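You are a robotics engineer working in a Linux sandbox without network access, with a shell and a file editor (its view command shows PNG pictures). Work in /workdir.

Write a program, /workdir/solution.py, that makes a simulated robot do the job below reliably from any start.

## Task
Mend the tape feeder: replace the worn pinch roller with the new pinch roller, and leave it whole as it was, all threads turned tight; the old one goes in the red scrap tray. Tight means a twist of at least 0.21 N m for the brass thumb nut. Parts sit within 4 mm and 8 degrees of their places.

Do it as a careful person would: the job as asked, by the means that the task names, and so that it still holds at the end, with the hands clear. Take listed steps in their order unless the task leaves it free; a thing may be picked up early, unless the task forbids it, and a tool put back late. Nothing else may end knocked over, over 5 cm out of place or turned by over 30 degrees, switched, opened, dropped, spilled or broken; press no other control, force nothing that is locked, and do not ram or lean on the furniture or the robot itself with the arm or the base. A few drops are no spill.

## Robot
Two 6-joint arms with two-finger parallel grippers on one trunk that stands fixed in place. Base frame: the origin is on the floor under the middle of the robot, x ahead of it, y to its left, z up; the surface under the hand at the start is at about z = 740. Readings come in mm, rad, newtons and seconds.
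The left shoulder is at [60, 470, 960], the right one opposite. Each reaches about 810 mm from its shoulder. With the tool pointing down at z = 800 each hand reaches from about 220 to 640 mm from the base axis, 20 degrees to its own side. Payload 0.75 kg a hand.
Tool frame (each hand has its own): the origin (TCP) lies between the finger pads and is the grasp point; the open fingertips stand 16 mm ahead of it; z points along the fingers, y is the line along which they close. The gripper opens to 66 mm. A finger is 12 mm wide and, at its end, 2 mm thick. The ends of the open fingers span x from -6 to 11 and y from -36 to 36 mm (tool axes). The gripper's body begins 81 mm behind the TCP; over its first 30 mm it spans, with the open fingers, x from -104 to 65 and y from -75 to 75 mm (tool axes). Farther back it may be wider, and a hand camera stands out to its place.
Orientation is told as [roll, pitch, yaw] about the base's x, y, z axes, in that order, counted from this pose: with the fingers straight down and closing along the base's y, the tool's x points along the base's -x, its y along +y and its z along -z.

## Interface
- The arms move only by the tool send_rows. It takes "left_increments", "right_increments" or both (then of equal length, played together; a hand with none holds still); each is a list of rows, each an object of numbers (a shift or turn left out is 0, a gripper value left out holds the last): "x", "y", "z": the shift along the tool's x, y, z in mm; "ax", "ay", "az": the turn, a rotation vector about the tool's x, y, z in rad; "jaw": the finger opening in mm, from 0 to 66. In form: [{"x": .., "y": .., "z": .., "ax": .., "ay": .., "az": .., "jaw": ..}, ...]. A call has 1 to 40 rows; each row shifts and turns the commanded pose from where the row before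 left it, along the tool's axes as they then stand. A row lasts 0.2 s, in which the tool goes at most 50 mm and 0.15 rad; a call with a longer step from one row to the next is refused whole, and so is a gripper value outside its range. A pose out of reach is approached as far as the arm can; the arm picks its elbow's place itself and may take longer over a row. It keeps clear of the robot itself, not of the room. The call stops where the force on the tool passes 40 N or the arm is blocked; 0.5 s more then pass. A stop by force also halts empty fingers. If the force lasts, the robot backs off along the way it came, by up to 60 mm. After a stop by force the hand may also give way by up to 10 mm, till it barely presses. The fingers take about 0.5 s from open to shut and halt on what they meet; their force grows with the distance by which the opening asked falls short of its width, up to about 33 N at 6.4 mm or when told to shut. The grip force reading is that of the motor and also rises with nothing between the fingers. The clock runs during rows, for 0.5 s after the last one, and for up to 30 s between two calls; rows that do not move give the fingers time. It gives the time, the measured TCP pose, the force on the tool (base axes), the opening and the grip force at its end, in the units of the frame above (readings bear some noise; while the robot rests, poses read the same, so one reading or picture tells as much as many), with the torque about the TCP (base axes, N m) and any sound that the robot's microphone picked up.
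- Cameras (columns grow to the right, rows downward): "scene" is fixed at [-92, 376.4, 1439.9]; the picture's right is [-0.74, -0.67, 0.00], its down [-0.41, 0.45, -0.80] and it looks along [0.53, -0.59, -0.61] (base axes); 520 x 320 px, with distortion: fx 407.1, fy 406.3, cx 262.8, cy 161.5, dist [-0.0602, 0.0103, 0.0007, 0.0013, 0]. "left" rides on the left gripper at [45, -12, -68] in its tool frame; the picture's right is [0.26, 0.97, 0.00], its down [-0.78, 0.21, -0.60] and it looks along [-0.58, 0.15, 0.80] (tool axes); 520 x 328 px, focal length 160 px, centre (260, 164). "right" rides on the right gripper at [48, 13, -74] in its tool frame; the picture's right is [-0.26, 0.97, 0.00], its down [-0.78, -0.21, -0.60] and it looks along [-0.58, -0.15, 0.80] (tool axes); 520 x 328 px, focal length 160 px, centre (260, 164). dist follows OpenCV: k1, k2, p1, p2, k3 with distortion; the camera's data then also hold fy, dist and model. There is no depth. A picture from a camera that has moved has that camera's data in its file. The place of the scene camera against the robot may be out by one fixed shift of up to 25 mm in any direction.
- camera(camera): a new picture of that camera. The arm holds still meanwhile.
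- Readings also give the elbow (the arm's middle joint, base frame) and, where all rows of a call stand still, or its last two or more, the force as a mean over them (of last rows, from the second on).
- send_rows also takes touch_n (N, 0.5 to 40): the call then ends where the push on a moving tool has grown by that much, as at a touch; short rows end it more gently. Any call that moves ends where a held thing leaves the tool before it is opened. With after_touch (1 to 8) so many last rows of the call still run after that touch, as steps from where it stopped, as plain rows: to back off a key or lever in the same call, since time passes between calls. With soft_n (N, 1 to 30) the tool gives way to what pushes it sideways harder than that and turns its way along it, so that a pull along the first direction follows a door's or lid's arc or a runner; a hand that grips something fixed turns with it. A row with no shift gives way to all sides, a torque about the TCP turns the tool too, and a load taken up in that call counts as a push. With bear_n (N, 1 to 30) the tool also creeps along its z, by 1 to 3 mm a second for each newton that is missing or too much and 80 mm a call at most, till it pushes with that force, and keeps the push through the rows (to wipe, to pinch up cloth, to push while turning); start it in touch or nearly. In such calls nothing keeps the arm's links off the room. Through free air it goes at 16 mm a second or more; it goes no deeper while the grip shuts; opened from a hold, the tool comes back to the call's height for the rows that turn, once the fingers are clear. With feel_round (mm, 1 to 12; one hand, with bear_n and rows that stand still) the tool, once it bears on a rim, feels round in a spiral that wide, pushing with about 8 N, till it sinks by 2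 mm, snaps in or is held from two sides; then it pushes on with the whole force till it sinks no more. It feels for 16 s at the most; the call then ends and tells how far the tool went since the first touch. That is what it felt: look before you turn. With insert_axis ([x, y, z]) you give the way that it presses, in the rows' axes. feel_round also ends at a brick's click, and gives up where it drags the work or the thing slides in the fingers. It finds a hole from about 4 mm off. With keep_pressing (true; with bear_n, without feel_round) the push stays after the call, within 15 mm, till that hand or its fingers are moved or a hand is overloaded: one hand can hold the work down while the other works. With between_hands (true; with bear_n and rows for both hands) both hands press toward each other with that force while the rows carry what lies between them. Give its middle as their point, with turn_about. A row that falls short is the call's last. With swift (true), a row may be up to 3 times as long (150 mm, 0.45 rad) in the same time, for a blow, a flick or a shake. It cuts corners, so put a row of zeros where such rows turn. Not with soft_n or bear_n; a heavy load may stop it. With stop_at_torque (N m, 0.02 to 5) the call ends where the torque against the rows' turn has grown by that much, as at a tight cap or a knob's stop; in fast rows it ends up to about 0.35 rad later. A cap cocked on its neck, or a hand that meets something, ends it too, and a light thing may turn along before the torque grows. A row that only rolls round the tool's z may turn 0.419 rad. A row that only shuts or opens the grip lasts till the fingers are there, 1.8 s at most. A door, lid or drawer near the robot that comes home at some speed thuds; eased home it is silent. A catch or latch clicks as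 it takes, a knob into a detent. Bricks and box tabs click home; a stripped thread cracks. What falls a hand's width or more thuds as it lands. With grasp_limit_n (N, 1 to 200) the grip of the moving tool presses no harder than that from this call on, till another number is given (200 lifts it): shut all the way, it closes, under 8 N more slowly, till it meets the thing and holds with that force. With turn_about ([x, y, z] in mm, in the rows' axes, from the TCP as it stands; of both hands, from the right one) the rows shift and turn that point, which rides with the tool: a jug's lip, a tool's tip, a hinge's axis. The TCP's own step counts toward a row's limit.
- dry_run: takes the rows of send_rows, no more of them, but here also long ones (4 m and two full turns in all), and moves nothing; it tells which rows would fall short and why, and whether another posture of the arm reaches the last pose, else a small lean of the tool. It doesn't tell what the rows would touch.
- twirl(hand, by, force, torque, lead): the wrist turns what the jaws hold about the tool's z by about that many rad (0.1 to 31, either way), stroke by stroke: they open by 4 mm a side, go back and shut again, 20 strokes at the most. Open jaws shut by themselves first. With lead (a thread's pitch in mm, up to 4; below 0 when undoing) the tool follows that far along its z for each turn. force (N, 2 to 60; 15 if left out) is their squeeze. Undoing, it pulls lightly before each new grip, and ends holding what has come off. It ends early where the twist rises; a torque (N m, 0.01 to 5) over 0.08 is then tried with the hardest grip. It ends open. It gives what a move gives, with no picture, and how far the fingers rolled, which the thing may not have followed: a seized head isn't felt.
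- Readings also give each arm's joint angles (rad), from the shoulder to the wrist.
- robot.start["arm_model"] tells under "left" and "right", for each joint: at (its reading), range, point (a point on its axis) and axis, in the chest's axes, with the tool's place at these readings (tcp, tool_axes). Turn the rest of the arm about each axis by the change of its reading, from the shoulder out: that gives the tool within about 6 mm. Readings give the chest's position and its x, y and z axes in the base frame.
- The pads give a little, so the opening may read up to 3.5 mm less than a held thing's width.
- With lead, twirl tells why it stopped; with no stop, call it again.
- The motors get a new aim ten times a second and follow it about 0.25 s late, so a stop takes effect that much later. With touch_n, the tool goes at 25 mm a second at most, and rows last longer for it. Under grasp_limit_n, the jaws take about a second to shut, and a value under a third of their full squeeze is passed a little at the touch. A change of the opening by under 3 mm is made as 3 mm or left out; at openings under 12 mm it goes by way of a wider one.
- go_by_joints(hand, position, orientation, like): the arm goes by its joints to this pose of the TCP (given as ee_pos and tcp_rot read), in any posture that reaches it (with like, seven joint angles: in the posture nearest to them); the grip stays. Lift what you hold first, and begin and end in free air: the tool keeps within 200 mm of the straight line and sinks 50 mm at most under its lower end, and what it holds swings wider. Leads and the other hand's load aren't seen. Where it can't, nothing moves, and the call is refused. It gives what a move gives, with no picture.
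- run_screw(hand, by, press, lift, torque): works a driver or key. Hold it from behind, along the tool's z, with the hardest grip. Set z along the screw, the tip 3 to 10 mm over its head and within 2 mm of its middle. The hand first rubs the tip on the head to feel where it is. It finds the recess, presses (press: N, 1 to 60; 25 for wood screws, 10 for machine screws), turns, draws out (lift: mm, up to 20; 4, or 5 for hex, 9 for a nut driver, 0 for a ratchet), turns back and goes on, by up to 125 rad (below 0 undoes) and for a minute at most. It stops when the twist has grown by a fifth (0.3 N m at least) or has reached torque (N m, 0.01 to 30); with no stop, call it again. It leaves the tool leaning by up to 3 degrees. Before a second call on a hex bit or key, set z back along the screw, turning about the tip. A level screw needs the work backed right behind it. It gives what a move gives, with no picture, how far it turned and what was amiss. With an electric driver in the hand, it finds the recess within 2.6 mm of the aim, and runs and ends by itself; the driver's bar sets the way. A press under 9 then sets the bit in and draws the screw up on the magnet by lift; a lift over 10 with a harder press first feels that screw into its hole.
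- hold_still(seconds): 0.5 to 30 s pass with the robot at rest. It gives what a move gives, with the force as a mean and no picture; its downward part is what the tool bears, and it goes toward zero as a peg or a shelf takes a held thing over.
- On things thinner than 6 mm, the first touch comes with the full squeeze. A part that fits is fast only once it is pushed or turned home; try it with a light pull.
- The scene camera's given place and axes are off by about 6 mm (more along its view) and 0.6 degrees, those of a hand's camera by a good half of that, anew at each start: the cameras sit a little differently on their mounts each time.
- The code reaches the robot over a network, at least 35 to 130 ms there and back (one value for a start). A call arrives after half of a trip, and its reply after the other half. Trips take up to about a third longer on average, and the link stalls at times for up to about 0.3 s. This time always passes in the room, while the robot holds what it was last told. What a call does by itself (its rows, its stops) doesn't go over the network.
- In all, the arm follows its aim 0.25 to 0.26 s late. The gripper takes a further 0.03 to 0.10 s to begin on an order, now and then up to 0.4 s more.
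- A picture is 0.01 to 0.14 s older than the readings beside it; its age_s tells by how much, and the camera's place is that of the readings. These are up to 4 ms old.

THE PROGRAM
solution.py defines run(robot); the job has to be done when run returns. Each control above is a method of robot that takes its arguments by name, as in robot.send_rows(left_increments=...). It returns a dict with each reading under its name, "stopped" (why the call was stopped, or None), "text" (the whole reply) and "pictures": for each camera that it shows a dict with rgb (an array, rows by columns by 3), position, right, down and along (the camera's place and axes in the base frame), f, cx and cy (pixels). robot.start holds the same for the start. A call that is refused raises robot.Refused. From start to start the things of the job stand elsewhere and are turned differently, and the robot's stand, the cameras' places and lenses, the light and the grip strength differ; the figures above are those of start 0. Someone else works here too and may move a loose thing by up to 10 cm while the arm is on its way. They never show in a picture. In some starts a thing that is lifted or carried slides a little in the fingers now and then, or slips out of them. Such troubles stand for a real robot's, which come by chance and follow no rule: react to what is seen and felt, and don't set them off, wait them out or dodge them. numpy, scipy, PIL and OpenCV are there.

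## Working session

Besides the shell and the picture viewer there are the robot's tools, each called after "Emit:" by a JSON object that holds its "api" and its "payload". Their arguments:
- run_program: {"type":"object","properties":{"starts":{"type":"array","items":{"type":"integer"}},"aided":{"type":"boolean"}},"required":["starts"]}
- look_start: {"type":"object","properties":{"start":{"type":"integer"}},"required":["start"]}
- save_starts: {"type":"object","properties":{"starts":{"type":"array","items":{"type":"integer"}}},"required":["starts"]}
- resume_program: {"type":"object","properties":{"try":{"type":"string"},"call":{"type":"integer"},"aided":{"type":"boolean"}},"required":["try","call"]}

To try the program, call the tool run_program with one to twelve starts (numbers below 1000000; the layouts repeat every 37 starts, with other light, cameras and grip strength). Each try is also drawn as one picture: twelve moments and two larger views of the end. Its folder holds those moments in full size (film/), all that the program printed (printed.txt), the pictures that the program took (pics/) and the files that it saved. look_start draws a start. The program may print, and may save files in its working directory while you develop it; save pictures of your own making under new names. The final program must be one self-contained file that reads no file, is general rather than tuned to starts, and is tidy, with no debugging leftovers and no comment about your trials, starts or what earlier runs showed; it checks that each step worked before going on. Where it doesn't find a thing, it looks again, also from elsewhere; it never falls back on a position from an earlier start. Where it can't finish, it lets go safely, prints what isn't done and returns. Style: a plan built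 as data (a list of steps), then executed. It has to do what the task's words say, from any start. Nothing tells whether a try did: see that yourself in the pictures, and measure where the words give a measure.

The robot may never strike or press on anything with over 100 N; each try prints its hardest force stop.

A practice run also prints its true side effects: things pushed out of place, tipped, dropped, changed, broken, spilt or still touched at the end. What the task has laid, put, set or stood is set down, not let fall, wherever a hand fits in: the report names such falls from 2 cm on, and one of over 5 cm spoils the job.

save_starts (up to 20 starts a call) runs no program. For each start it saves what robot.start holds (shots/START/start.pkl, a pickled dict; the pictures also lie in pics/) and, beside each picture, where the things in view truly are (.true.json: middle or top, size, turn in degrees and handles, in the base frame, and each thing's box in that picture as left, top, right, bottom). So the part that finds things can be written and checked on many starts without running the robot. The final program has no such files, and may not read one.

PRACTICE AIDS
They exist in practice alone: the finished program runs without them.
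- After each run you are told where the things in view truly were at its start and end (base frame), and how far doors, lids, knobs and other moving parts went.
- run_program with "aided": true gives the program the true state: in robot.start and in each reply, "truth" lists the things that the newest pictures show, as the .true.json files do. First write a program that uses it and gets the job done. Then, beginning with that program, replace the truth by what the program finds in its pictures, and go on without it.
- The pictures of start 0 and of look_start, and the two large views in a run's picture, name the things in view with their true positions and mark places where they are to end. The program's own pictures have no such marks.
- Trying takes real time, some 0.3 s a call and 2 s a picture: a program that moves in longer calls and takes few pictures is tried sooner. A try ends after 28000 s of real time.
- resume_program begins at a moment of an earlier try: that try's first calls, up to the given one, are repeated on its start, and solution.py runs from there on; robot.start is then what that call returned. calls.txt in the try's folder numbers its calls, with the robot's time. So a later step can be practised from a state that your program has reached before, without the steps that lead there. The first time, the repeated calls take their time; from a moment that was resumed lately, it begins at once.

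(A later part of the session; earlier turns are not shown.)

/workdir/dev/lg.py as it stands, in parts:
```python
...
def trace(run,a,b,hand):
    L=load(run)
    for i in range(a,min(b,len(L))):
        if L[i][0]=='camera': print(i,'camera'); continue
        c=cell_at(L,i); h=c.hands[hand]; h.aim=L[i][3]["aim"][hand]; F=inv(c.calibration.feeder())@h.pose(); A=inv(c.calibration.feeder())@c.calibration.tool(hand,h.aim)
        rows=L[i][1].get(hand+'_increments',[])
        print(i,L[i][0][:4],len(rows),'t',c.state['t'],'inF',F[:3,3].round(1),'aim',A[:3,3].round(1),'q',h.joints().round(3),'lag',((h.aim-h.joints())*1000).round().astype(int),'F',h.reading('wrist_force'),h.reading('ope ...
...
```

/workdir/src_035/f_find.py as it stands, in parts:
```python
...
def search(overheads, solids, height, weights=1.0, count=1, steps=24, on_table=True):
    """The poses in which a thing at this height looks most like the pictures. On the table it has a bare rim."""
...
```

View /workdir/v/a.png

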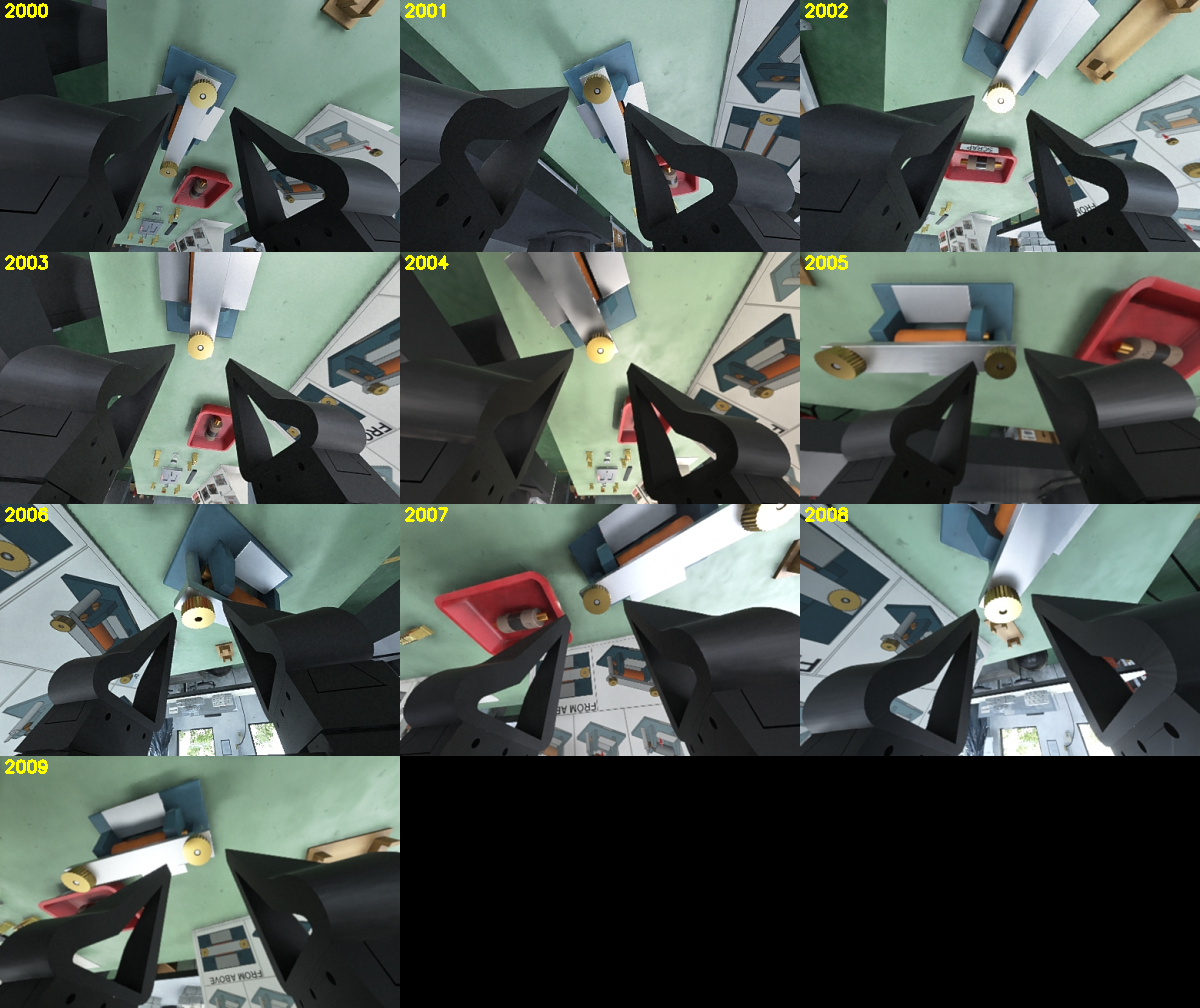

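```bash
cd /workdir; cp solution.py final_035.py; cd src; ./mk
```

```text
(no output)
```

Emit:
{"api": "run_program", "payload": {"starts": [2006,2010,2011,2012,2013,2014,2015,2016,2017,2018,2019,2020], "aided": true}}

```text
start 2006: the program ran to its end; ended at 1628 s after 1136 calls; force stops 0; side effects: none; picture: runs/036_start2006/film.png
truly, at the start (base frame, mm): tape feeder frame middle [441.0, 50.0, 794.0], turned -49.0 degrees; drive roller middle [441.0, 50.0, 772.0], turned -49.0 degrees; new pinch roller middle [327.0, 341.0, 758.0], turned -128.0 degrees; pressure bridge middle [441.0, 50.0, 826.0], turned -49.0 degrees; brass thumb nut middle [395.0, 102.0, 843.0], turned -49.0 degrees; brass thumb nut middle [487.0, -3.0, 843.0], turned -49.0 degrees; worn pinch roller middle [441.0, 50.0, 806.0], turned -49.0 degrees; red scrap tray top [465.0, -170.0, 744.0], turned -90.0 degrees; red scrap tray middle [465.0, -170.0, 760.0], turned -90.0 degrees; roller rest middle [475.0, 350.0, 755.0], turned -90.0 degrees
truly, at the end (base frame, mm): tape feeder frame middle [442.0, 50.0, 794.0], turned -47.0 degrees; drive roller middle [442.0, 50.0, 772.0], turned -47.0 degrees; new pinch roller middle [442.0, 50.0, 806.0], turned 132.0 degrees; pressure bridge middle [442.0, 50.0, 826.0], turned -47.0 degrees; brass thumb nut middle [394.0, 102.0, 843.0], turned 167.0 degrees; brass thumb nut middle [489.0, -1.0, 843.0], turned 65.0 degrees; worn pinch roller middle [464.0, -164.0, 762.0], turned -90.0 degrees; red scrap tray top [466.0, -169.0, 744.0], turned -90.0 degrees; square sign block middle [305.0, -420.0, 755.0], turned -104.0 degrees; size letter block middle [305.0, -500.0, 755.0], turned -10.0 degrees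; aluminium spacer middle [380.0, -420.0, 751.0], turned -85.0 degrees; thumb nut middle [380.0, -500.0, 745.0], turned 0.0 degrees; cotton word block middle [460.0, -415.0, 755.0], turned -84.0 degrees; wash tub block middle [455.0, -500.0, 755.0], turned -82.0 degrees; roller rest middle [475.0, 350.0, 755.0], turned -90.0 degrees; type holder middle [385.0, -690.0, 757.0], turned -90.0 degrees
Trying to screw the first thumb nut tight: the thumb nut is not where it was.
Trying to screw the first thumb nut tight: the held thing left the tool.
The feeder is mended.

start 2010: the program ran to its end; ended at 905 s after 633 calls; force stops 0; side effects: none; picture: runs/036_start2010/film.png
truly, at the start (base frame, mm): tape feeder frame middle [337.0, 81.0, 794.0], turned -152.0 degrees; drive roller middle [337.0, 81.0, 772.0], turned -152.0 degrees; new pinch roller middle [523.0, -21.0, 758.0], turned 129.0 degrees; pressure bridge middle [337.0, 81.0, 826.0], turned -152.0 degrees; brass thumb nut middle [398.0, 113.0, 843.0], turned -152.0 degrees; brass thumb nut middle [275.0, 48.0, 843.0], turned -152.0 degrees; worn pinch roller middle [337.0, 81.0, 806.0], turned -152.0 degrees; red scrap tray top [354.0, -144.0, 744.0], turned 8.0 degrees; red scrap tray middle [354.0, -144.0, 760.0], turned 8.0 degrees; roller rest middle [475.0, 250.0, 755.0], turned -90.0 degrees; leaflet middle [694.0, 102.0, 873.0], turned -91.0 degrees
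truly, at the end (base frame, mm): tape feeder frame middle [336.0, 81.0, 794.0], turned -152.0 degrees; drive roller middle [336.0, 81.0, 772.0], turned -152.0 degrees; new pinch roller middle [336.0, 81.0, 806.0], turned 28.0 degrees; pressure bridge middle [335.0, 81.0, 826.0], turned -153.0 degrees; brass thumb nut middle [398.0, 114.0, 843.0], turned -154.0 degrees; brass thumb nut middle [274.0, 48.0, 843.0], turned -1.0 degrees; worn pinch roller middle [350.0, -142.0, 762.0], turned 8.0 degrees; red scrap tray top [356.0, -141.0, 744.0], turned 9.0 degrees; square sign block middle [305.0, -520.0, 755.0], turned -104.0 degrees; aluminium spacer middle [380.0, -520.0, 751.0], turned -85.0 degrees; size letter block middle [305.0, -600.0, 755.0], turned -10.0 degrees; cotton word block middle [460.0, -515.0, 755.0], turned -84.0 degrees; thumb nut middle [380.0, -600.0, 745.0], turned 0.0 degrees; wash tub block middle [455.0, -600.0, 755.0], turned -82.0 degrees; roller rest middle [475.0, 250.0, 755.0], turned -90.0 degrees; red scrap tray middle [356.0, -141.0, 760.0], turned 9.0 degrees
The feeder is mended.

start 2011: the program ran to its end; ended at 1550 s after 1045 calls; force stops 0; side effects: none; picture: runs/036_start2011/film.png
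truly, at the start (base frame, mm): tape feeder frame middle [472.0, 104.0, 794.0], turned -87.0 degrees; drive roller middle [472.0, 104.0, 772.0], turned -87.0 degrees; new pinch roller middle [300.0, 108.0, 758.0], turned -55.0 degrees; pressure bridge middle [472.0, 104.0, 826.0], turned -87.0 degrees; brass thumb nut middle [469.0, 174.0, 843.0], turned -87.0 degrees; brass thumb nut middle [475.0, 34.0, 843.0], turned -87.0 degrees; worn pinch roller middle [472.0, 104.0, 806.0], turned -87.0 degrees; red scrap tray top [515.0, -120.0, 744.0], turned -90.0 degrees; red scrap tray middle [515.0, -120.0, 760.0], turned -90.0 degrees; square sign block middle [355.0, -370.0, 755.0], turned -104.0 degrees; roller rest middle [525.0, 400.0, 755.0], turned -90.0 degrees
truly, at the end (base frame, mm): tape feeder frame middle [474.0, 102.0, 794.0], turned -86.0 degrees; drive roller middle [474.0, 102.0, 772.0], turned -85.0 degrees; new pinch roller middle [474.0, 102.0, 806.0], turned -86.0 degrees; pressure bridge middle [475.0, 102.0, 826.0], turned -86.0 degrees; brass thumb nut middle [479.0, 32.0, 843.0], turned -102.0 degrees; brass thumb nut middle [469.0, 172.0, 843.0], turned -24.0 degrees; worn pinch roller middle [512.0, -124.0, 762.0], turned -91.0 degrees; red scrap tray top [517.0, -118.0, 744.0], turned -90.0 degrees; size letter block middle [355.0, -450.0, 755.0], turned -10.0 degrees; square sign block middle [355.0, -370.0, 755.0], turned -104.0 degrees; aluminium spacer middle [430.0, -370.0, 751.0], turned -85.0 degrees; thumb nut middle [430.0, -450.0, 745.0], turned 0.0 degrees; wash tub block middle [505.0, -450.0, 755.0], turned -82.0 degrees; cotton word block middle [510.0, -365.0, 755.0], turned -84.0 degrees; roller rest middle [525.0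, 400.0, 755.0], turned -90.0 degrees; type holder middle [435.0, -640.0, 757.0], turned -90.0 degrees
Trying to put the worn roller in the scrap tray: the worn pinch roller does not come up as it should.
Trying to put the worn roller in the scrap tray: the held thing left the tool.
The feeder is mended.

start 2012: the program ran to its end; ended at 1605 s after 1274 calls; force stops 0; side effects: none; picture: runs/036_start2012/film.png
truly, at the start (base frame, mm): tape feeder frame middle [395.0, -91.0, 794.0], turned -110.0 degrees; drive roller middle [395.0, -91.0, 772.0], turned -110.0 degrees; new pinch roller middle [563.0, 210.0, 758.0], turned 179.0 degrees; pressure bridge middle [395.0, -91.0, 826.0], turned -110.0 degrees; brass thumb nut middle [420.0, -25.0, 843.0], turned -110.0 degrees; brass thumb nut middle [371.0, -156.0, 843.0], turned -110.0 degrees; worn pinch roller middle [395.0, -91.0, 806.0], turned -110.0 degrees; red scrap tray top [411.0, -279.0, 744.0], turned 178.0 degrees; red scrap tray middle [411.0, -279.0, 760.0], turned 178.0 degrees; leaflet middle [682.0, -204.0, 873.0], turned -87.0 degrees; roller rest middle [565.0, 95.0, 755.0], turned -93.0 degrees
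truly, at the end (base frame, mm): tape feeder frame middle [395.0, -91.0, 794.0], turned -111.0 degrees; drive roller middle [395.0, -91.0, 772.0], turned -111.0 degrees; new pinch roller middle [395.0, -91.0, 806.0], turned 69.0 degrees; pressure bridge middle [396.0, -90.0, 826.0], turned -111.0 degrees; brass thumb nut middle [420.0, -25.0, 843.0], turned 136.0 degrees; brass thumb nut middle [370.0, -156.0, 843.0], turned -131.0 degrees; worn pinch roller middle [405.0, -276.0, 762.0], turned 177.0 degrees; red scrap tray top [411.0, -279.0, 744.0], turned 178.0 degrees; red scrap tray middle [411.0, -279.0, 760.0], turned 178.0 degrees; square sign block middle [355.0, -670.0, 755.0], turned -104.0 degrees; aluminium spacer middle [430.0, -670.0, 751.0], turned -85.0 degrees; cotton word block middle [510.0, -665.0, 755.0], turned -84.0 degrees
Trying to lay the new roller in the feeder: the new pinch roller is not where it was.
Trying to lay the new roller in the feeder: the feeder is not where it was.
Trying to lay the new roller in the feeder: the feeder is not where it was.
Trying to screw the first thumb nut tight: the held thing left the tool.
The feeder is mended.

start 2013: the program ran to its end; ended at 1084 s after 836 calls; force stops 0; side effects: none; picture: runs/036_start2013/film.png
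truly, at the start (base frame, mm): tape feeder frame middle [362.0, -9.0, 794.0], turned -96.0 degrees; drive roller middle [362.0, -9.0, 772.0], turned -96.0 degrees; new pinch roller middle [363.0, 124.0, 758.0], turned -177.0 degrees; pressure bridge middle [362.0, -9.0, 826.0], turned -96.0 degrees; brass thumb nut middle [369.0, 60.0, 843.0], turned -96.0 degrees; brass thumb nut middle [354.0, -79.0, 843.0], turned -96.0 degrees; worn pinch roller middle [362.0, -9.0, 806.0], turned -96.0 degrees; red scrap tray top [465.0, -320.0, 744.0], turned -90.0 degrees; roller rest middle [363.0, 254.0, 755.0], turned -88.0 degrees; red scrap tray middle [465.0, -320.0, 760.0], turned -90.0 degrees; leaflet middle [680.0, 1.0, 873.0], turned -82.0 degrees
truly, at the end (base frame, mm): tape feeder frame middle [361.0, -9.0, 794.0], turned -96.0 degrees; drive roller middle [361.0, -9.0, 772.0], turned -96.0 degrees; new pinch roller middle [361.0, -10.0, 806.0], turned 84.0 degrees; pressure bridge middle [362.0, -8.0, 826.0], turned -96.0 degrees; brass thumb nut middle [369.0, 61.0, 843.0], turned 149.0 degrees; brass thumb nut middle [354.0, -79.0, 843.0], turned -119.0 degrees; worn pinch roller middle [461.0, -338.0, 762.0], turned -90.0 degrees; red scrap tray top [466.0, -320.0, 744.0], turned -90.0 degrees; square sign block middle [305.0, -570.0, 755.0], turned -104.0 degrees; aluminium spacer middle [380.0, -570.0, 751.0], turned -85.0 degrees; roller rest middle [363.0, 254.0, 755.0], turned -88.0 degrees; red scrap tray middle [466.0, -320.0, 760.0], turned -90.0 degrees; cotton word block middle [460.0, -565.0, 755.0], turned -84.0 degrees; size letter block middle [305.0, -650.0, 755.0], turned -10.0 degrees; thumb nut middle [380.0, -650.0, 745.0], turned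 0.0 degrees; wash tub block middle [455.0, -650.0, 755.0], turned -82.0 degrees
The feeder is mended.

start 2014: the program ran to its end; ended at 1178 s after 915 calls; force stops 0; side effects: none; picture: runs/036_start2014/film.png
truly, at the start (base frame, mm): tape feeder frame middle [344.0, -7.0, 794.0], turned -86.0 degrees; drive roller middle [344.0, -7.0, 772.0], turned -86.0 degrees; new pinch roller middle [549.0, 226.0, 758.0], turned 81.0 degrees; pressure bridge middle [344.0, -7.0, 826.0], turned -86.0 degrees; brass thumb nut middle [339.0, 63.0, 843.0], turned -86.0 degrees; brass thumb nut middle [349.0, -77.0, 843.0], turned -86.0 degrees; worn pinch roller middle [344.0, -7.0, 806.0], turned -86.0 degrees; red scrap tray top [465.0, -270.0, 744.0], turned -90.0 degrees; red scrap tray middle [465.0, -270.0, 760.0], turned -90.0 degrees; roller rest middle [475.0, 250.0, 755.0], turned -90.0 degrees; leaflet middle [711.0, -71.0, 873.0], turned -94.0 degrees; aluminium spacer middle [380.0, -520.0, 751.0], turned -85.0 degrees; cotton word block middle [460.0, -515.0, 755.0], turned -84.0 degrees; square sign block middle [305.0, -520.0, 755.0], turned -104.0 degrees
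truly, at the end (base frame, mm): tape feeder frame middle [343.0, -7.0, 794.0], turned -87.0 degrees; drive roller middle [343.0, -7.0, 772.0], turned -87.0 degrees; new pinch roller middle [344.0, -6.0, 806.0], turned 93.0 degrees; pressure bridge middle [343.0, -7.0, 826.0], turned -87.0 degrees; brass thumb nut middle [340.0, 63.0, 843.0], turned -146.0 degrees; brass thumb nut middle [347.0, -77.0, 843.0], turned -94.0 degrees; worn pinch roller middle [461.0, -274.0, 762.0], turned -90.0 degrees; red scrap tray top [467.0, -269.0, 744.0], turned -90.0 degrees; square sign block middle [305.0, -520.0, 755.0], turned -104.0 degrees; aluminium spacer middle [380.0, -520.0, 751.0], turned -85.0 degrees; size letter block middle [305.0, -600.0, 755.0], turned -10.0 degrees; cotton word block middle [460.0, -515.0, 755.0], turned -84.0 degrees; thumb nut middle [380.0, -600.0, 745.0], turned 0.0 degrees; red scrap tray middle [467.0, -269.0, 760.0], turned -90.0 degrees; wash tub block middle [455.0, -600.0, 755.0], turned -82.0 degrees; roller rest middle [475.0, 250.0, 755.0], turned -90.0 degrees
Trying to screw the first thumb nut tight: the thumb nut is not where it was.
The feeder is mended.

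start 2015: the program ran to its end; ended at 1055 s after 732 calls; force stops 1, the hardest at 40 N; side effects: none; picture: runs/036_start2015/film.png
truly, at the start (base frame, mm): tape feeder frame middle [335.0, 118.0, 794.0], turned -76.0 degrees; drive roller middle [335.0, 118.0, 772.0], turned -76.0 degrees; new pinch roller middle [487.0, 81.0, 758.0], turned 11.0 degrees; pressure bridge middle [335.0, 118.0, 826.0], turned -76.0 degrees; brass thumb nut middle [318.0, 186.0, 843.0], turned -76.0 degrees; brass thumb nut middle [352.0, 51.0, 843.0], turned -76.0 degrees; worn pinch roller middle [335.0, 118.0, 806.0], turned -76.0 degrees; red scrap tray top [432.0, -106.0, 744.0], turned 147.0 degrees; red scrap tray middle [432.0, -106.0, 760.0], turned 147.0 degrees; roller rest middle [525.0, 300.0, 755.0], turned -90.0 degrees
truly, at the end (base frame, mm): tape feeder frame middle [334.0, 117.0, 794.0], turned -76.0 degrees; drive roller middle [334.0, 117.0, 772.0], turned -76.0 degrees; new pinch roller middle [334.0, 115.0, 806.0], turned -76.0 degrees; pressure bridge middle [334.0, 116.0, 826.0], turned -76.0 degrees; brass thumb nut middle [318.0, 185.0, 843.0], turned -129.0 degrees; brass thumb nut middle [351.0, 49.0, 843.0], turned -94.0 degrees; worn pinch roller middle [432.0, -105.0, 762.0], turned -33.0 degrees; red scrap tray top [433.0, -105.0, 744.0], turned 146.0 degrees; square sign block middle [355.0, -470.0, 755.0], turned -104.0 degrees; size letter block middle [355.0, -550.0, 755.0], turned -10.0 degrees; aluminium spacer middle [430.0, -470.0, 751.0], turned -85.0 degrees; thumb nut middle [430.0, -550.0, 745.0], turned 0.0 degrees; cotton word block middle [510.0, -465.0, 755.0], turned -84.0 degrees; wash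 tub block middle [505.0, -550.0, 755.0], turned -82.0 degrees; roller rest middle [525.0, 300.0, 755.0], turned -90.0 degrees
Trying to put the worn roller in the scrap tray: the force on the tool passed its limit at 40 N (the readings are from after the stop).
The feeder is mended.

start 2016: the program ran to its end; ended at 869 s after 655 calls; force stops 0; side effects: none; picture: runs/036_start2016/film.png
truly, at the start (base frame, mm): tape feeder frame middle [358.0, -7.0, 794.0], turned -99.0 degrees; drive roller middle [358.0, -7.0, 772.0], turned -99.0 degrees; new pinch roller middle [511.0, -25.0, 758.0], turned 48.0 degrees; pressure bridge middle [358.0, -7.0, 826.0], turned -99.0 degrees; brass thumb nut middle [369.0, 63.0, 843.0], turned -99.0 degrees; brass thumb nut middle [346.0, -76.0, 843.0], turned -99.0 degrees; worn pinch roller middle [358.0, -7.0, 806.0], turned -99.0 degrees; red scrap tray top [465.0, -320.0, 744.0], turned -90.0 degrees; red scrap tray middle [465.0, -320.0, 760.0], turned -90.0 degrees; leaflet middle [700.0, -87.0, 873.0], turned -93.0 degrees; cotton word block middle [460.0, -565.0, 755.0], turned -84.0 degrees; aluminium spacer middle [380.0, -570.0, 751.0], turned -85.0 degrees; roller rest middle [475.0, 200.0, 755.0], turned -90.0 degrees; square sign block middle [305.0, -570.0, 755.0], turned -104.0 degrees
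truly, at the end (base frame, mm): tape feeder frame middle [358.0, -6.0, 794.0], turned -99.0 degrees; drive roller middle [358.0, -6.0, 772.0], turned -99.0 degrees; new pinch roller middle [358.0, -7.0, 806.0], turned 81.0 degrees; pressure bridge middle [359.0, -6.0, 826.0], turned -99.0 degrees; brass thumb nut middle [369.0, 63.0, 843.0], turned 150.0 degrees; brass thumb nut middle [347.0, -75.0, 843.0], turned -116.0 degrees; worn pinch roller middle [472.0, -324.0, 762.0], turned -91.0 degrees; red scrap tray top [467.0, -319.0, 744.0], turned -90.0 degrees; square sign block middle [305.0, -570.0, 755.0], turned -104.0 degrees; aluminium spacer middle [380.0, -570.0, 751.0], turned -85.0 degrees; red scrap tray middle [467.0, -319.0, 760.0], turned -90.0 degrees; cotton word block middle [460.0, -565.0, 755.0], turned -84.0 degrees; size letter block middle [305.0, -650.0, 755.0], turned -10.0 degrees; thumb nut middle [380.0, -650.0, 745.0], turned 0.0 degrees; wash tub block middle [455.0, -650.0, 755.0], turned -82.0 degrees; roller rest middle [475.0, 200.0, 755.0], turned -90.0 degrees
The feeder is mended.

start 2017: the program ran to its end; ended at 1187 s after 909 calls; force stops 0; side effects: none; picture: runs/036_start2017/film.png
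truly, at the start (base frame, mm): tape feeder frame middle [249.0, 233.0, 794.0], turned -79.0 degrees; drive roller middle [249.0, 233.0, 772.0], turned -79.0 degrees; new pinch roller middle [332.0, 377.0, 758.0], turned -55.0 degrees; pressure bridge middle [249.0, 233.0, 826.0], turned -79.0 degrees; brass thumb nut middle [235.0, 301.0, 843.0], turned -79.0 degrees; brass thumb nut middle [262.0, 164.0, 843.0], turned -79.0 degrees; worn pinch roller middle [249.0, 233.0, 806.0], turned -79.0 degrees; red scrap tray top [555.0, 103.0, 744.0], turned -45.0 degrees; roller rest middle [194.0, 477.0, 755.0], turned -45.0 degrees; leaflet middle [503.0, 491.0, 873.0], turned -45.0 degrees
truly, at the end (base frame, mm): tape feeder frame middle [249.0, 232.0, 794.0], turned -79.0 degrees; drive roller middle [249.0, 232.0, 772.0], turned -79.0 degrees; new pinch roller middle [249.0, 232.0, 806.0], turned -79.0 degrees; pressure bridge middle [249.0, 232.0, 826.0], turned -79.0 degrees; brass thumb nut middle [235.0, 301.0, 843.0], turned -63.0 degrees; brass thumb nut middle [262.0, 163.0, 843.0], turned -159.0 degrees; worn pinch roller middle [564.0, 99.0, 762.0], turned 135.0 degrees; red scrap tray top [558.0, 100.0, 744.0], turned -45.0 degrees; leaflet middle [503.0, 491.0, 873.0], turned -45.0 degrees; roller rest middle [194.0, 477.0, 755.0], turned -45.0 degrees
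Trying to lay the new roller in the feeder: the new pinch roller is not where it was.
The feeder is mended.

start 2018: the program ran to its end; ended at 1231 s after 874 calls; force stops 0; side effects: none; picture: runs/036_start2018/film.png
truly, at the start (base frame, mm): tape feeder frame middle [447.0, -107.0, 794.0], turned -113.0 degrees; drive roller middle [447.0, -107.0, 772.0], turned -113.0 degrees; new pinch roller middle [371.0, 134.0, 758.0], turned 134.0 degrees; pressure bridge middle [447.0, -107.0, 826.0], turned -113.0 degrees; brass thumb nut middle [475.0, -42.0, 843.0], turned -113.0 degrees; brass thumb nut middle [419.0, -171.0, 843.0], turned -113.0 degrees; worn pinch roller middle [447.0, -107.0, 806.0], turned -113.0 degrees; red scrap tray top [515.0, -420.0, 744.0], turned -90.0 degrees; red scrap tray middle [515.0, -420.0, 760.0], turned -90.0 degrees; leaflet middle [741.0, -203.0, 873.0], turned -85.0 degrees; roller rest middle [525.0, 100.0, 755.0], turned -90.0 degrees; cotton word block middle [510.0, -665.0, 755.0], turned -84.0 degrees; aluminium spacer middle [430.0, -670.0, 751.0], turned -85.0 degrees
truly, at the end (base frame, mm): tape feeder frame middle [447.0, -106.0, 794.0], turned -113.0 degrees; drive roller middle [447.0, -106.0, 772.0], turned -113.0 degrees; new pinch roller middle [446.0, -107.0, 806.0], turned 67.0 degrees; pressure bridge middle [446.0, -107.0, 826.0], turned -113.0 degrees; brass thumb nut middle [474.0, -42.0, 843.0], turned -161.0 degrees; brass thumb nut middle [420.0, -171.0, 843.0], turned -119.0 degrees; worn pinch roller middle [511.0, -423.0, 762.0], turned -90.0 degrees; red scrap tray top [516.0, -420.0, 744.0], turned -90.0 degrees; red scrap tray middle [516.0, -420.0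, 760.0], turned -90.0 degrees; square sign block middle [355.0, -670.0, 755.0], turned -104.0 degrees; aluminium spacer middle [430.0, -670.0, 751.0], turned -85.0 degrees; cotton word block middle [510.0, -665.0, 755.0], turned -84.0 degrees
Trying to lay the new roller in the feeder: the held thing left the tool.
The feeder is mended.

start 2019: the program ran to its end; ended at 989 s after 714 calls; force stops 0; side effects: none; picture: runs/036_start2019/film.png
truly, at the start (base frame, mm): tape feeder frame middle [322.0, 45.0, 794.0], turned -52.0 degrees; drive roller middle [322.0, 45.0, 772.0], turned -52.0 degrees; new pinch roller middle [501.0, -12.0, 758.0], turned -102.0 degrees; pressure bridge middle [322.0, 45.0, 826.0], turned -52.0 degrees; brass thumb nut middle [279.0, 101.0, 843.0], turned -52.0 degrees; brass thumb nut middle [365.0, -10.0, 843.0], turned -52.0 degrees; worn pinch roller middle [322.0, 45.0, 806.0], turned -52.0 degrees; red scrap tray top [391.0, -181.0, 744.0], turned -17.0 degrees; red scrap tray middle [391.0, -181.0, 760.0], turned -17.0 degrees; roller rest middle [475.0, 150.0, 755.0], turned -90.0 degrees; leaflet middle [699.0, -84.0, 873.0], turned -91.0 degrees
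truly, at the end (base frame, mm): tape feeder frame middle [322.0, 46.0, 794.0], turned -53.0 degrees; drive roller middle [322.0, 46.0, 772.0], turned -53.0 degrees; new pinch roller middle [323.0, 46.0, 806.0], turned -53.0 degrees; pressure bridge middle [322.0, 47.0, 826.0], turned -52.0 degrees; brass thumb nut middle [279.0, 102.0, 843.0], turned -104.0 degrees; brass thumb nut middle [364.0, -9.0, 843.0], turned -25.0 degrees; worn pinch roller middle [388.0, -175.0, 762.0], turned -17.0 degrees; red scrap tray top [392.0, -180.0, 744.0], turned -17.0 degrees; square sign block middle [305.0, -620.0, 755.0], turned -104.0 degrees; aluminium spacer middle [380.0, -620.0, 751.0], turned -85.0 degrees; cotton word block middle [460.0, -615.0, 755.0], turned -84.0 degrees; red scrap tray middle [392.0, -180.0, 760.0], turned -17.0 degrees; size letter block middle [305.0, -700.0, 755.0], turned -10.0 degrees; thumb nut middle [380.0, -700.0, 745.0], turned 0.0 degrees; wash tub block middle [455.0, -700.0, 755.0], turned -82.0 degrees
Trying to put the worn roller in the scrap tray: the scrap tray is not where it was.
Trying to put the worn roller in the scrap tray: the held thing left the tool.
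The feeder is mended.

start 2020: the program ran to its end; ended at 1200 s after 920 calls; force stops 0; side effects: none; picture: runs/036_start2020/film.png
truly, at the start (base frame, mm): tape feeder frame middle [327.0, 61.0, 794.0], turned -99.0 degrees; drive roller middle [327.0, 61.0, 772.0], turned -99.0 degrees; new pinch roller middle [545.0, 59.0, 758.0], turned 57.0 degrees; pressure bridge middle [327.0, 61.0, 826.0], turned -99.0 degrees; brass thumb nut middle [338.0, 130.0, 843.0], turned -99.0 degrees; brass thumb nut middle [317.0, -8.0, 843.0], turned -99.0 degrees; worn pinch roller middle [327.0, 61.0, 806.0], turned -99.0 degrees; red scrap tray top [424.0, -181.0, 744.0], turned -147.0 degrees; red scrap tray middle [424.0, -181.0, 760.0], turned -147.0 degrees; roller rest middle [475.0, 200.0, 755.0], turned -90.0 degrees; leaflet middle [717.0, -51.0, 873.0], turned -89.0 degrees
truly, at the end (base frame, mm): tape feeder frame middle [327.0, 61.0, 794.0], turned -99.0 degrees; drive roller middle [327.0, 61.0, 772.0], turned -99.0 degrees; new pinch roller middle [328.0, 61.0, 806.0], turned -99.0 degrees; pressure bridge middle [327.0, 61.0, 826.0], turned -100.0 degrees; brass thumb nut middle [338.0, 130.0, 843.0], turned 78.0 degrees; brass thumb nut middle [316.0, -8.0, 843.0], turned 155.0 degrees; worn pinch roller middle [418.0, -178.0, 762.0], turned 32.0 degrees; red scrap tray top [426.0, -179.0, 744.0], turned -147.0 degrees; square sign block middle [305.0, -570.0, 755.0], turned -104.0 degrees; aluminium spacer middle [380.0, -570.0, 751.0], turned -85.0 degrees; cotton word block middle [460.0, -565.0, 755.0], turned -84.0 degrees; size letter block middle [305.0, -650.0, 755.0], turned -10.0 degrees; thumb nut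 middle [380.0, -650.0, 745.0], turned 0.0 degrees; wash tub block middle [455.0, -650.0, 755.0], turned -82.0 degrees; red scrap tray middle [426.0, -179.0, 760.0], turned -147.0 degrees; roller rest middle [475.0, 200.0, 755.0], turned -90.0 degrees
Trying to screw the first thumb nut tight: a thumb nut binds above its seat.
The feeder is mended.
```

```bash
cd /workdir; cp final_035.py solution.py; cd dev; python3 sum.py 036
```

```text
036_start2006 OK tight 0.41/0.00 0.41/0.36 nudges mean 1.4 max 10 take z -4.7..3.5 back z -1.4..8.5 xy 2.2
    875 to screw the first thumb nut tight: the thumb nut is not where it was.
    1172 to screw the first thumb nut tight: the held thing left the tool.
036_start2010 OK tight 0.45/0.00 0.44/0.00 nudges mean 1.5 max 8 take z -2.2..2.7 back z -1.0..9.0 xy 2.1
    moved tray[5:287-288] 3mm 0°
036_start2011 OK tight 0.43/0.00 0.42/0.36 nudges mean 1.5 max 7 take z -4.0..1.7 back z -2.1..7.7 xy 3.1
    moved frame[3:275-276] 3mm 1° | tray[5:584-585] 3mm 0°
    616 to put the worn roller in the scrap tray: the worn pinch roller does not come up as it should.
    881 to put the worn roller in the scrap tray: the held thing left the tool.
036_start2012 OK tight 0.44/0.00 0.44/0.00 nudges mean 1.6 max 7 take z -3.7..2.9 back z -1.3..8.7 xy 2.6
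    472 to lay the new roller in the feeder: the new pinch roller is not where it was.
    799 to lay the new roller in the feeder: the feeder is not where it was.
    1109 to lay the new roller in the feeder: the feeder is not where it was.
    1459 to screw the first thumb nut tight: the held thing left the tool.
036_start2013 OK tight 0.40/0.00 0.46/0.00 nudges mean 1.7 max 9 take z -3.3..1.0 back z -0.4..9.5 xy 2.2
036_start2014 OK tight 0.43/0.00 0.45/0.00 nudges mean 1.6 max 12 take z -1.8..1.3 back z -0.4..8.2 xy 2.0
    583 to screw the first thumb nut tight: the thumb nut is not where it was.
036_start2015 OK tight 0.45/0.00 0.48/0.00 nudges mean 1.7 max 6 take z -2.1..1.9 back z -1.3..7.9 xy 2.2
    432 to put the worn roller in the scrap tray: the force on the tool passed its limit at 40 N (the readings are from after the s
036_start2016 OK tight 0.45/0.00 0.42/0.00 nudges mean 1.6 max 6 take z -3.5..0.9 back z -0.5..7.7 xy 1.6
036_start2017 OK tight 0.49/0.00 0.41/0.00 nudges mean 1.5 max 7 take z -1.7..0.7 back z -1.3..7.9 xy 3.3
    moved tray[5:290-291] 5mm 0°
    479 to lay the new roller in the feeder: the new pinch roller is not where it was.
036_start2018 OK tight 0.42/0.00 0.44/0.36 nudges mean 1.7 max 6 take z -2.4..2.7 back z -3.4..9.2 xy 2.5
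    521 to lay the new roller in the feeder: the held thing left the tool.
036_start2019 OK tight 0.43/0.00 0.44/0.00 nudges mean 1.6 max 9 take z -2.0..2.2 back z -2.3..8.7 xy 2.2
    446 to put the worn roller in the scrap tray: the scrap tray is not where it was.
    453 to put the worn roller in the scrap tray: the held thing left the tool.
036_start2020 OK tight 0.40/0.00 0.44/0.00 0.41/0.00 nudges mean 1.5 max 9 take z -2.6..1.6 back z 0.3..9.3 xy 2.1
    moved tray[5:287-288] 3mm 0°
    767 to screw the first thumb nut tight: a thumb nut binds above its seat.
```

```bash
cd /workdir; f(){ sed -n "$2p" runs/036_start$1/out.txt | grep -v "nudge\|\[pic" | sed "s/truth.*('$3/truth ('$3/; s/), (.*/)/; s/ miss \[0. 0. 0.\] \[0. 0. 0.\]//" | cut -c1-${4:-170}; echo; }; f 2011 600,616 "worn p"; f 2015 420,432 "worn p"; f 2012 780,799 "new p" 150; f 2019 436,446 "worn p"; f 2020 755,767 "brass"
```

```text
  settle l t 632.9 inF [ 3.4  0.4 74.1] miss [ 0.4 -0.3  0.1] [-0.1 -0.1  0.1] lag [ 0 -9  0  0 -3  0] q6 -0.75 F [-3.1, 3.1, 2.1] [-0.11, -0.11, -0.03] jaw 53.3 0.0
  lift False l t 644.8 inF [  1.4  -2.  103.5] lag [ -2 -60 -17  -3   4  -3] q6 -0.75 F [-1.3, 1.1, -7.7] [-0.2, -0.12, 0.04] jaw 35.5 32.9
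      step l t 646.2 inF [  3.4   1.3 105.3] miss [ 1.3 -0.4  3.8] [-0.3 -0.2  0.1] lag [ -1 -45   4  -3  -7  -2] q6 -0.75 F [8.7, -6.5, -1.0] [0.13, 0.12, 0.04] jaw 35.5
      step l t 647.4 inF [ 2.5  0.8 99.6] miss [0.8 0.5 0.1] [ 0.  -0.3  0. ] lag [ 3 -7 -4  1  1 -3] q6 -0.75 F [3.2, -2.0, 2.2] [0.18, 0.14, 0.04] jaw 35.5 33.2
      step l t 648.6 inF [ 2.3 -0.6 96.3] miss [-0.6  0.6 -1.2] [ 0.3  0.1 -0.2] lag [  2 -10 -12   4  -1  -1] q6 -0.75 F [-6.5, 6.8, -1.8] [0.07, -0.03, 0.0] jaw 35.5 33
      step l t 649.8 inF [ 3.  -0.3 94.1] miss [-0.3 -0.1 -0.3] [-0.  -0.1 -0.1] lag [-3 -7 -5  3  0 -1] q6 -0.75 F [2.6, -3.0, 1.2] [0.16, 0.1, 0.03] jaw 35.5 33.2
      step l t 650.9 inF [ 3.3  0.1 92. ] miss [ 0.1 -0.3 -0.1] [-0.1 -0.1 -0.1] lag [ -2  -8 -14   2   0   0] q6 -0.75 F [-3.6, 2.2, -0.7] [0.14, 0.07, 0.02] jaw 35.5 33
      step l t 651.7 inF [ 3.7  0.6 91.7] miss [ 0.6 -0.7  1.7] [-0.2 -0.3 -0.1] lag [ -3  -6 -13   3   3  -1] q6 -0.75 F [-1.3, 0.7, -0.1] [0.18, 0.1, -0.02] jaw 35.5 33
      step l t 652.7 inF [ 2.4 -0.5 86.1] miss [-0.6  0.5 -1.9] [ 0.1  0.  -0.1] lag [-2 -9 -7  3  1 -1] q6 -0.75 F [2.3, -2.7, 0.5] [0.16, 0.1, 0.02] jaw 35.5 32.7
      step l t 653.7 inF [ 2.8 -0.6 82.2] miss [-0.6  0.1 -1.9] [ 0.1  0.1 -0.1] lag [ -2 -11 -13   2  -3  -1] q6 -0.75 F [-11.9, 10.7, -1.4] [0.09, 0.0, -0.03] jaw 35.5 
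      step l t 654.9 inF [ 2.6 -0.3 80. ] miss [-0.3  0.3 -0.2] [ 0.1  0.1 -0.1] lag [ -2 -10   0   2  -7  -1] q6 -0.75 F [0.2, -0.1, 1.2] [0.16, 0.08, -0.01] jaw 35.5 32
      step l t 655.7 inF [ 2.9 -0.1 77.9] miss [-0.1 -0.  -0.1] [ 0.1  0.1 -0.1] lag [ -2 -11   4   2  -9  -1] q6 -0.75 F [0.4, -1.1, 1.9] [0.16, 0.15, 0.04] jaw 35.5 33.
      step l t 656.5 inF [ 3.  -0.6 75.3] miss [-0.6 -0.1 -0.6] [-0.   0.1 -0.1] lag [-2 -9 -2  0 -3  0] q6 -0.75 F [2.9, -2.6, 1.5] [0.1, 0.1, 0.0] jaw 35.5 33.2
      step l t 657.4 inF [ 2.8 -0.8 73.9] miss [-0.8  0.1  0.3] [ 0.1  0.2 -0.1] lag [-2 -9 -1 -4 -9  0] q6 -0.75 F [-7.0, 6.6, 2.0] [-0.04, 0.04, 0.04] jaw 35.5 33.5
  lower l t 657.4 inF [ 2.8 -0.8 73.9] miss [-0.8  0.1  0.3] [ 0.1  0.2 -0.1] lag [-2 -9 -1 -4 -9  0] q6 -0.75 F [-7.0, 6.6, 2.0] [-0.04, 0.04, 0.04] jaw 35.5 33.5
Trying to put the worn roller in the scrap tray: the worn pinch roller does not come up as it should.

     truth ('worn pinc', [0.0, 0.0, 66.0], -76.0, 0)]
     fit 14 share 0.49 [-1.  -0.2 -0.1] [-0.4 -0.3  0.1]
     truth ('worn pinc', [0.0, 0.0, 66.0], -76.0, 0)]
     fit 14 share 0.50 [-0.1  0.  -0.4] [-0.3 -0.2  0.1]
  CLOSE_IN True cost 0.67
  settle r t 444.6 inF [ 6.7 -3.3 80.1] miss [-1.3 -0.4  0.9] [-0.2  0.2  0.1] lag [  2  -6   1  -5 -10  -2] q6 2.43 F [0.8, 0.4, 2.3] [-0.1, 0.1, -0.06] jaw 54.1 0.1
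  settle r t 447.1 inF [ 7.1 -2.8 73.4] miss [-0.6 -0.7 -0.7] [0.  0.  0.1] lag [  3 -50 -11  -1   8   7] q6 2.43 F [4.9, 10.8, -3.9] [0.1, -0.11, 0.03] jaw 54.1 0.0
  [call 282 send_rows] stopped in row 2 (right hand): the force on the tool passed its limit at 40 N (the readings are from after the stop); the commanded pose is now the
Trying to put the worn roller in the scrap tray: the force on the tool passed its limit at 40 N (the readings are from after the stop).

     truth ('new pinch', [-85.4, -116.2, 18.0], 60.0, 129)
     fit 2 share 0.75 [ 0.9 -1.5 -1.7] [0.  1.3 0. ]
     truth ('new pinch', [-85.4, -116.2, 18.0], 60.0, 129)
     fit 2 share 0.75 [-1.  -0.3  0.8] [ 0.  -0.1 -0.1]
  CLOSE_IN True cost 0.00
  settle r t 621.0 inF [ 91.7 127.3  31.9] miss [ 0.3 -0.2  1.6] [-0.4 -0.1 -0.2] lag [ -1 -11  -4   2 -15  -1] q6 -0.01 F [-6.8, -12.0, 3.0] [-0.17, 
  settle r t 621.8 inF [ 92.1 127.6  25.6] miss [0.1 0.3 0.3] [ 0.1 -0.1 -0.1] lag [-2 -5  0  1 -2 -5] q6 -0.01 F [1.9, 3.4, 2.5] [-0.26, 0.04, -0.02]
  lift True r t 625.2 inF [ 89.9 127.6  27.9] lag [ -3 -59 -16   3   2  -4] q6 -0.01 F [3.6, 7.0, -5.8] [-0.06, 0.07, 0.06] jaw 35.0 32.7
     truth ('new pinch', [-83.5, -115.5, 22.0], 59.0, 128)
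     fit 2 share 0.63 [ 1.  -0.2  1.8] [ 0.1  2.4 -0.5]
     fit 2 share 0.64 [ 1.1 -0.2  1.8] [ 0.   2.5 -0.5]
     grip True [ 2.4 -0.2  6.2] z axis [-0.04 -0.   -1.  ]
  travel r t 633.2 inF [  1.3   0.5 135.2] miss [-0.6 -0.6 -3. ] [-0.4  0.1  0.2] lag [-3 -9 -2  4 -2  0] q6 -0.47 F [1.4, 1.7, 2.1] [-0.18, 0.13, 0.0
     truth ('new pinch', [5.7, 10.6, 129.0], 70.0, 128)
     fit 12 share 0.17 [-13.5 -23.8  -0.6] [ 0.  -0.  -0.7]
Trying to lay the new roller in the feeder: the feeder is not where it was.

  lift True r t 449.9 inF [  1.9  -0.6 113. ] lag [ -3 -57  -9  -1  -2   1] q6 2.08 F [-0.9, -1.2, -6.1] [0.15, -0.08, -0.01] jaw 35.4 32.7
     truth ('worn pinc', [-0.8, 0.6, 105.0], -52.0, 0)]
     fit 2 share 0.66 [-0.5 -0.1  1.9] [ 0.   0.6 -0. ]
     fit 2 share 0.66 [-0.5 -0.1  1.9] [ 0.   0.6 -0. ]
     grip True [ 2.3 -0.1  8.7] z axis [-0.01 -0.   -1.  ]
  travel r t 455.8 inF [227.2 -81.4 152.6] miss [ 0.1 -1.9 -6.1] [-0.6  0.8  0.1] lag [  2 -20   0   0  -7   3] q6 0.99 F [1.6, 0.6, -1.5] [-0.01, 0.03, -0.01] jaw 35.4 3
     truth ('worn pinc', [224.3, -86.4, 140.0], -14.0, 12)]
     fit 9 share 0.35 [-9.6  4.   0.3] [ 0.1 -0.3 -2.6]
Trying to put the worn roller in the scrap tray: the scrap tray is not where it was.

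  turn 1.53>1.55 h 0.00 beyond 0.39 twist 0.36 r t 747.0 inF [-69.6   0.  115.1] lag [ -2  -4   5   5 -11  32] q6 1.52 F [-5.3, -9.4, 7.6] [0.06, -0.06, 0.36] jaw 26.4 32
  turn 1.55>1.59 h 0.00 beyond 0.40 twist 0.37 r t 747.8 inF [-69.7   0.  115.1] lag [ -2  -5   8   6 -15  23] q6 1.57 F [-1.3, -3.4, 9.9] [-0.15, 0.22, 0.36] jaw 26.4 33
  turn 1.59>1.62 h 0.00 beyond 0.40 twist 0.37 r t 748.9 inF [-69.6   0.  115.1] lag [ -2  -5   7   5 -13  29] q6 1.60 F [-4.0, -9.4, 7.0] [0.07, -0.07, 0.37] jaw 26.4 33
  turn 1.62>1.66 h 0.00 beyond 0.41 twist 0.42 r t 749.7 inF [-69.6   0.  115.1] lag [ -2  -6   8   4 -15  30] q6 1.63 F [-5.2, -10.3, 8.1] [0.1, -0.12, 0.43] jaw 26.4 33
  turn 1.66>1.70 h 0.00 beyond 0.41 twist 0.43 r t 751.9 inF [-69.6  -0.1 115.1] lag [ -2  -5   8   4 -14  30] q6 1.67 F [-2.0, -3.9, 10.2] [-0.06, 0.15, 0.42] jaw 26.4 3
  turn 1.70>1.74 h 0.00 beyond 0.42 twist 0.48 r t 754.0 inF [-69.7  -0.1 115. ] lag [ -2  -4   5   4 -11  36] q6 1.70 F [2.6, 3.6, 14.8] [-0.45, 0.35, 0.46] jaw 26.4 33.
  TIGHT 0.40 lean 0.00
     truth ('brass thu', [69.9, -0.1, 106.0], 71.0, 0)
     fit 21 share 0.52 [ 0.2  0.2 -0.2] [-0.6  0.2  0.5]
     fit 2 share 0.83 [0.2 0.6 4.4] [-1.2  1.1 -0. ]
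     seen thumb nut [0.2 0.6 4.4] True
Trying to screw the first thumb nut tight: a thumb nut binds above its seat.
```

```bash
cd /workdir/dev; grep -h "call .* send_rows\] stopped" ../runs/036_start2015/out.txt | cut -c1-60; python3 - <<'E' | cut -c1-200
from lg import *
import re
t=open('/workdir/runs/036_start2015/out.txt').read(); n=int(re.search(r'call (\d+) send_rows\] stopped',t).group(1)); h=re.search(r'WAY worn pinch roller (\w+)',t).group(1)
trace('036_start2015',n-6,n+2,h)
t=open('/workdir/runs/036_start2011/out.txt').read(); n=int(re.search(r'MARK 5 recover (\d+)',t).group(1)); h=re.search(r'WAY worn pinch roller (\w+)',t).group(1)
trace('036_start2011',n-22,n-8,h)
E
```

```text
  [call 282 send_rows] stopped in row 2 (right hand): the fo
  [call 388 send_rows] stopped in row 2 (left hand): it sank
  [call 615 send_rows] stopped in row 2 (left hand): it sank
276 send 2 t 452.2 inF [ 9.1 -2.7 76.7] aim [ -1.    0.5 125.1] q [ 1.14  1.02  0.75 -0.07  1.08  2.43] lag [  5 -69 -11   6   5   0] F [2.4, 0.5, -12.8] 35.6 
277 send 2 t 453.2 inF [ 9.1 -2.7 78.1] aim [ -0.8   0.3 129.1] q [ 1.14  1.02  0.74 -0.07  1.09  2.43] lag [  4 -74 -10   8   8  -3] F [2.6, 1.5, -14.2] 35.6 
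278 send 2 t 454.3 inF [ 9.  -2.7 80.5] aim [ -0.6   0.2 133.1] q [ 1.14  1.02  0.73 -0.07  1.1   2.43] lag [  5 -79  -6   5   5  -8] F [4.9, 6.6, -14.7] 35.6 
279 send 2 t 455.3 inF [ 9.2 -2.8 80.8] aim [  2.   -2.  131.8] q [ 1.14  1.02  0.73 -0.06  1.1   2.43] lag [  5 -83   5   3  12  -7] F [12.9, 26.5, -15.0] 35.6 
280 send 2 t 456.4 inF [ 9.5 -2.9 81.3] aim [ -0.2  -0.1 141.1] q [ 1.14  1.02  0.73 -0.06  1.1   2.43] lag [  6 -86 -16   1  20  -6] F [7.4, 11.1, -16.0] 35.6 
281 send 2 t 457.4 inF [ 9.7 -2.9 85.4] aim [  0.6   0.5 145.2] q [ 1.14  1.02  0.72 -0.06  1.12  2.43] lag [  6 -90  -5  -3   8  -7] F [5.3, 7.9, -18.0] 35.6 
282 send 2 t 458.8 inF [ 9.5 -3.3 85.9] aim [  3.1  -1.5 143.8] q [ 1.14  1.02  0.71 -0.06  1.13  2.43] lag [  5 -94   6  -5  14  -8] F [-1.0, -4.9, -5.3] 35.6 stopped in row 2 (right hand): the force
283 send 12 t 462.3 inF [ 10.   -2.5 169.2] aim [  6.4  -1.5 199. ] q [ 1.14  0.96  0.56 -0.06  1.33  2.42] lag [  1 -30 -30   3  14  -3] F [0.7, 0.3, -6.2] 35.6 
393 send 2 t 634.7 inF [ 2.9  0.  73.6] aim [ 7.7  4.2 92.2] q [ 0.74  0.91  0.95 -0.03  1.3  -0.75] lag [  0 -29  -7   2  -1   2] F [8.0, -6.8, 2.6] 35.5 
394 send 3 t 635.9 inF [ 2.1 -0.9 75.3] aim [  9.5   5.9 108.6] q [ 0.74  0.91  0.95 -0.03  1.31 -0.75] lag [  0 -52 -14   2   2   2] F [10.8, -9.2, -5.3] 35.5 
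395 send 2 t 636.9 inF [ 2.1 -1.  77.1] aim [  9.4   5.8 112.6] q [ 0.74  0.9   0.95 -0.03  1.32 -0.75] lag [  0 -54 -17   2   7   2] F [3.6, -3.9, -5.9] 35.5 
396 send 2 t 637.9 inF [ 1.6 -1.3 79.8] aim [  9.2   5.6 116.6] q [ 0.74  0.9   0.95 -0.04  1.33 -0.75] lag [ -1 -58 -14   3   2   0] F [-1.7, 1.8, -6.1] 35.5 
397 send 2 t 638.9 inF [ 1.5 -1.4 82.8] aim [  9.    5.5 120.6] q [ 0.74  0.9   0.94 -0.04  1.34 -0.75] lag [  0 -59 -16   3   5   1] F [0.9, 0.7, -7.6] 35.5 
398 send 2 t 639.9 inF [ 1.9 -0.9 88.5] aim [  8.9   5.3 124.6] q [ 0.74  0.89  0.94 -0.03  1.34 -0.75] lag [  0 -55 -18   2   8   1] F [2.7, -2.9, -5.7] 35.5 
399 send 2 t 640.9 inF [ 1.6 -1.5 91. ] aim [  8.7   5.2 128.6] q [ 0.74  0.89  0.94 -0.03  1.36 -0.75] lag [ -1 -58 -17   3   5   1] F [-0.9, 1.7, -7.2] 35.5 
400 send 2 t 642.0 inF [ 1.5 -1.6 94.1] aim [  7.9   5.7 132.6] q [ 0.74  0.89  0.93 -0.03  1.37 -0.75] lag [ -2 -61 -14   3   3  -2] F [-2.0, 1.5, -6.6] 35.5 
401 send 2 t 643.0 inF [ 1.4 -1.8 98.2] aim [  7.7   5.5 136.6] q [ 0.74  0.88  0.92 -0.03  1.38 -0.75] lag [ -3 -60 -16   2   3  -6] F [0.2, 0.3, -7.1] 35.5 
402 send 2 t 644.0 inF [  1.3  -2.  102.2] aim [  7.6   5.4 140.6] q [ 0.74  0.88  0.92 -0.03  1.39 -0.75] lag [ -2 -59 -17   1   2  -3] F [-1.2, 1.1, -6.6] 35.5 
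403 send 1 t 644.8 inF [  1.4  -2.  103.5] aim [  6.9   5.9 142.6] q [ 0.74  0.87  0.92 -0.03  1.39 -0.75] lag [ -2 -60 -17  -3   4  -3] F [-1.3, 1.1, -7.7] 35.5 
404 send 4 t 646.2 inF [  3.4   1.3 105.3] aim [  6.3   5.3 129.3] q [ 0.74  0.87  0.92 -0.03  1.37 -0.75] lag [ -1 -45   4  -3  -7  -2] F [8.7, -6.5, -1.0] 35.5 
405 send 3 t 647.4 inF [ 2.5  0.8 99.6] aim [  5.2   0.5 104.7] q [ 0.74  0.87  0.93 -0.04  1.36 -0.75] lag [ 3 -7 -4  1  1 -3] F [3.2, -2.0, 2.2] 35.5 
406 send 2 t 648.6 inF [ 2.3 -0.6 96.3] aim [  7.1   1.3 105.8] q [ 0.74  0.88  0.93 -0.04  1.36 -0.75] lag [  2 -10 -12   4  -1  -1] F [-6.5, 6.8, -1.8] 35.5 
```

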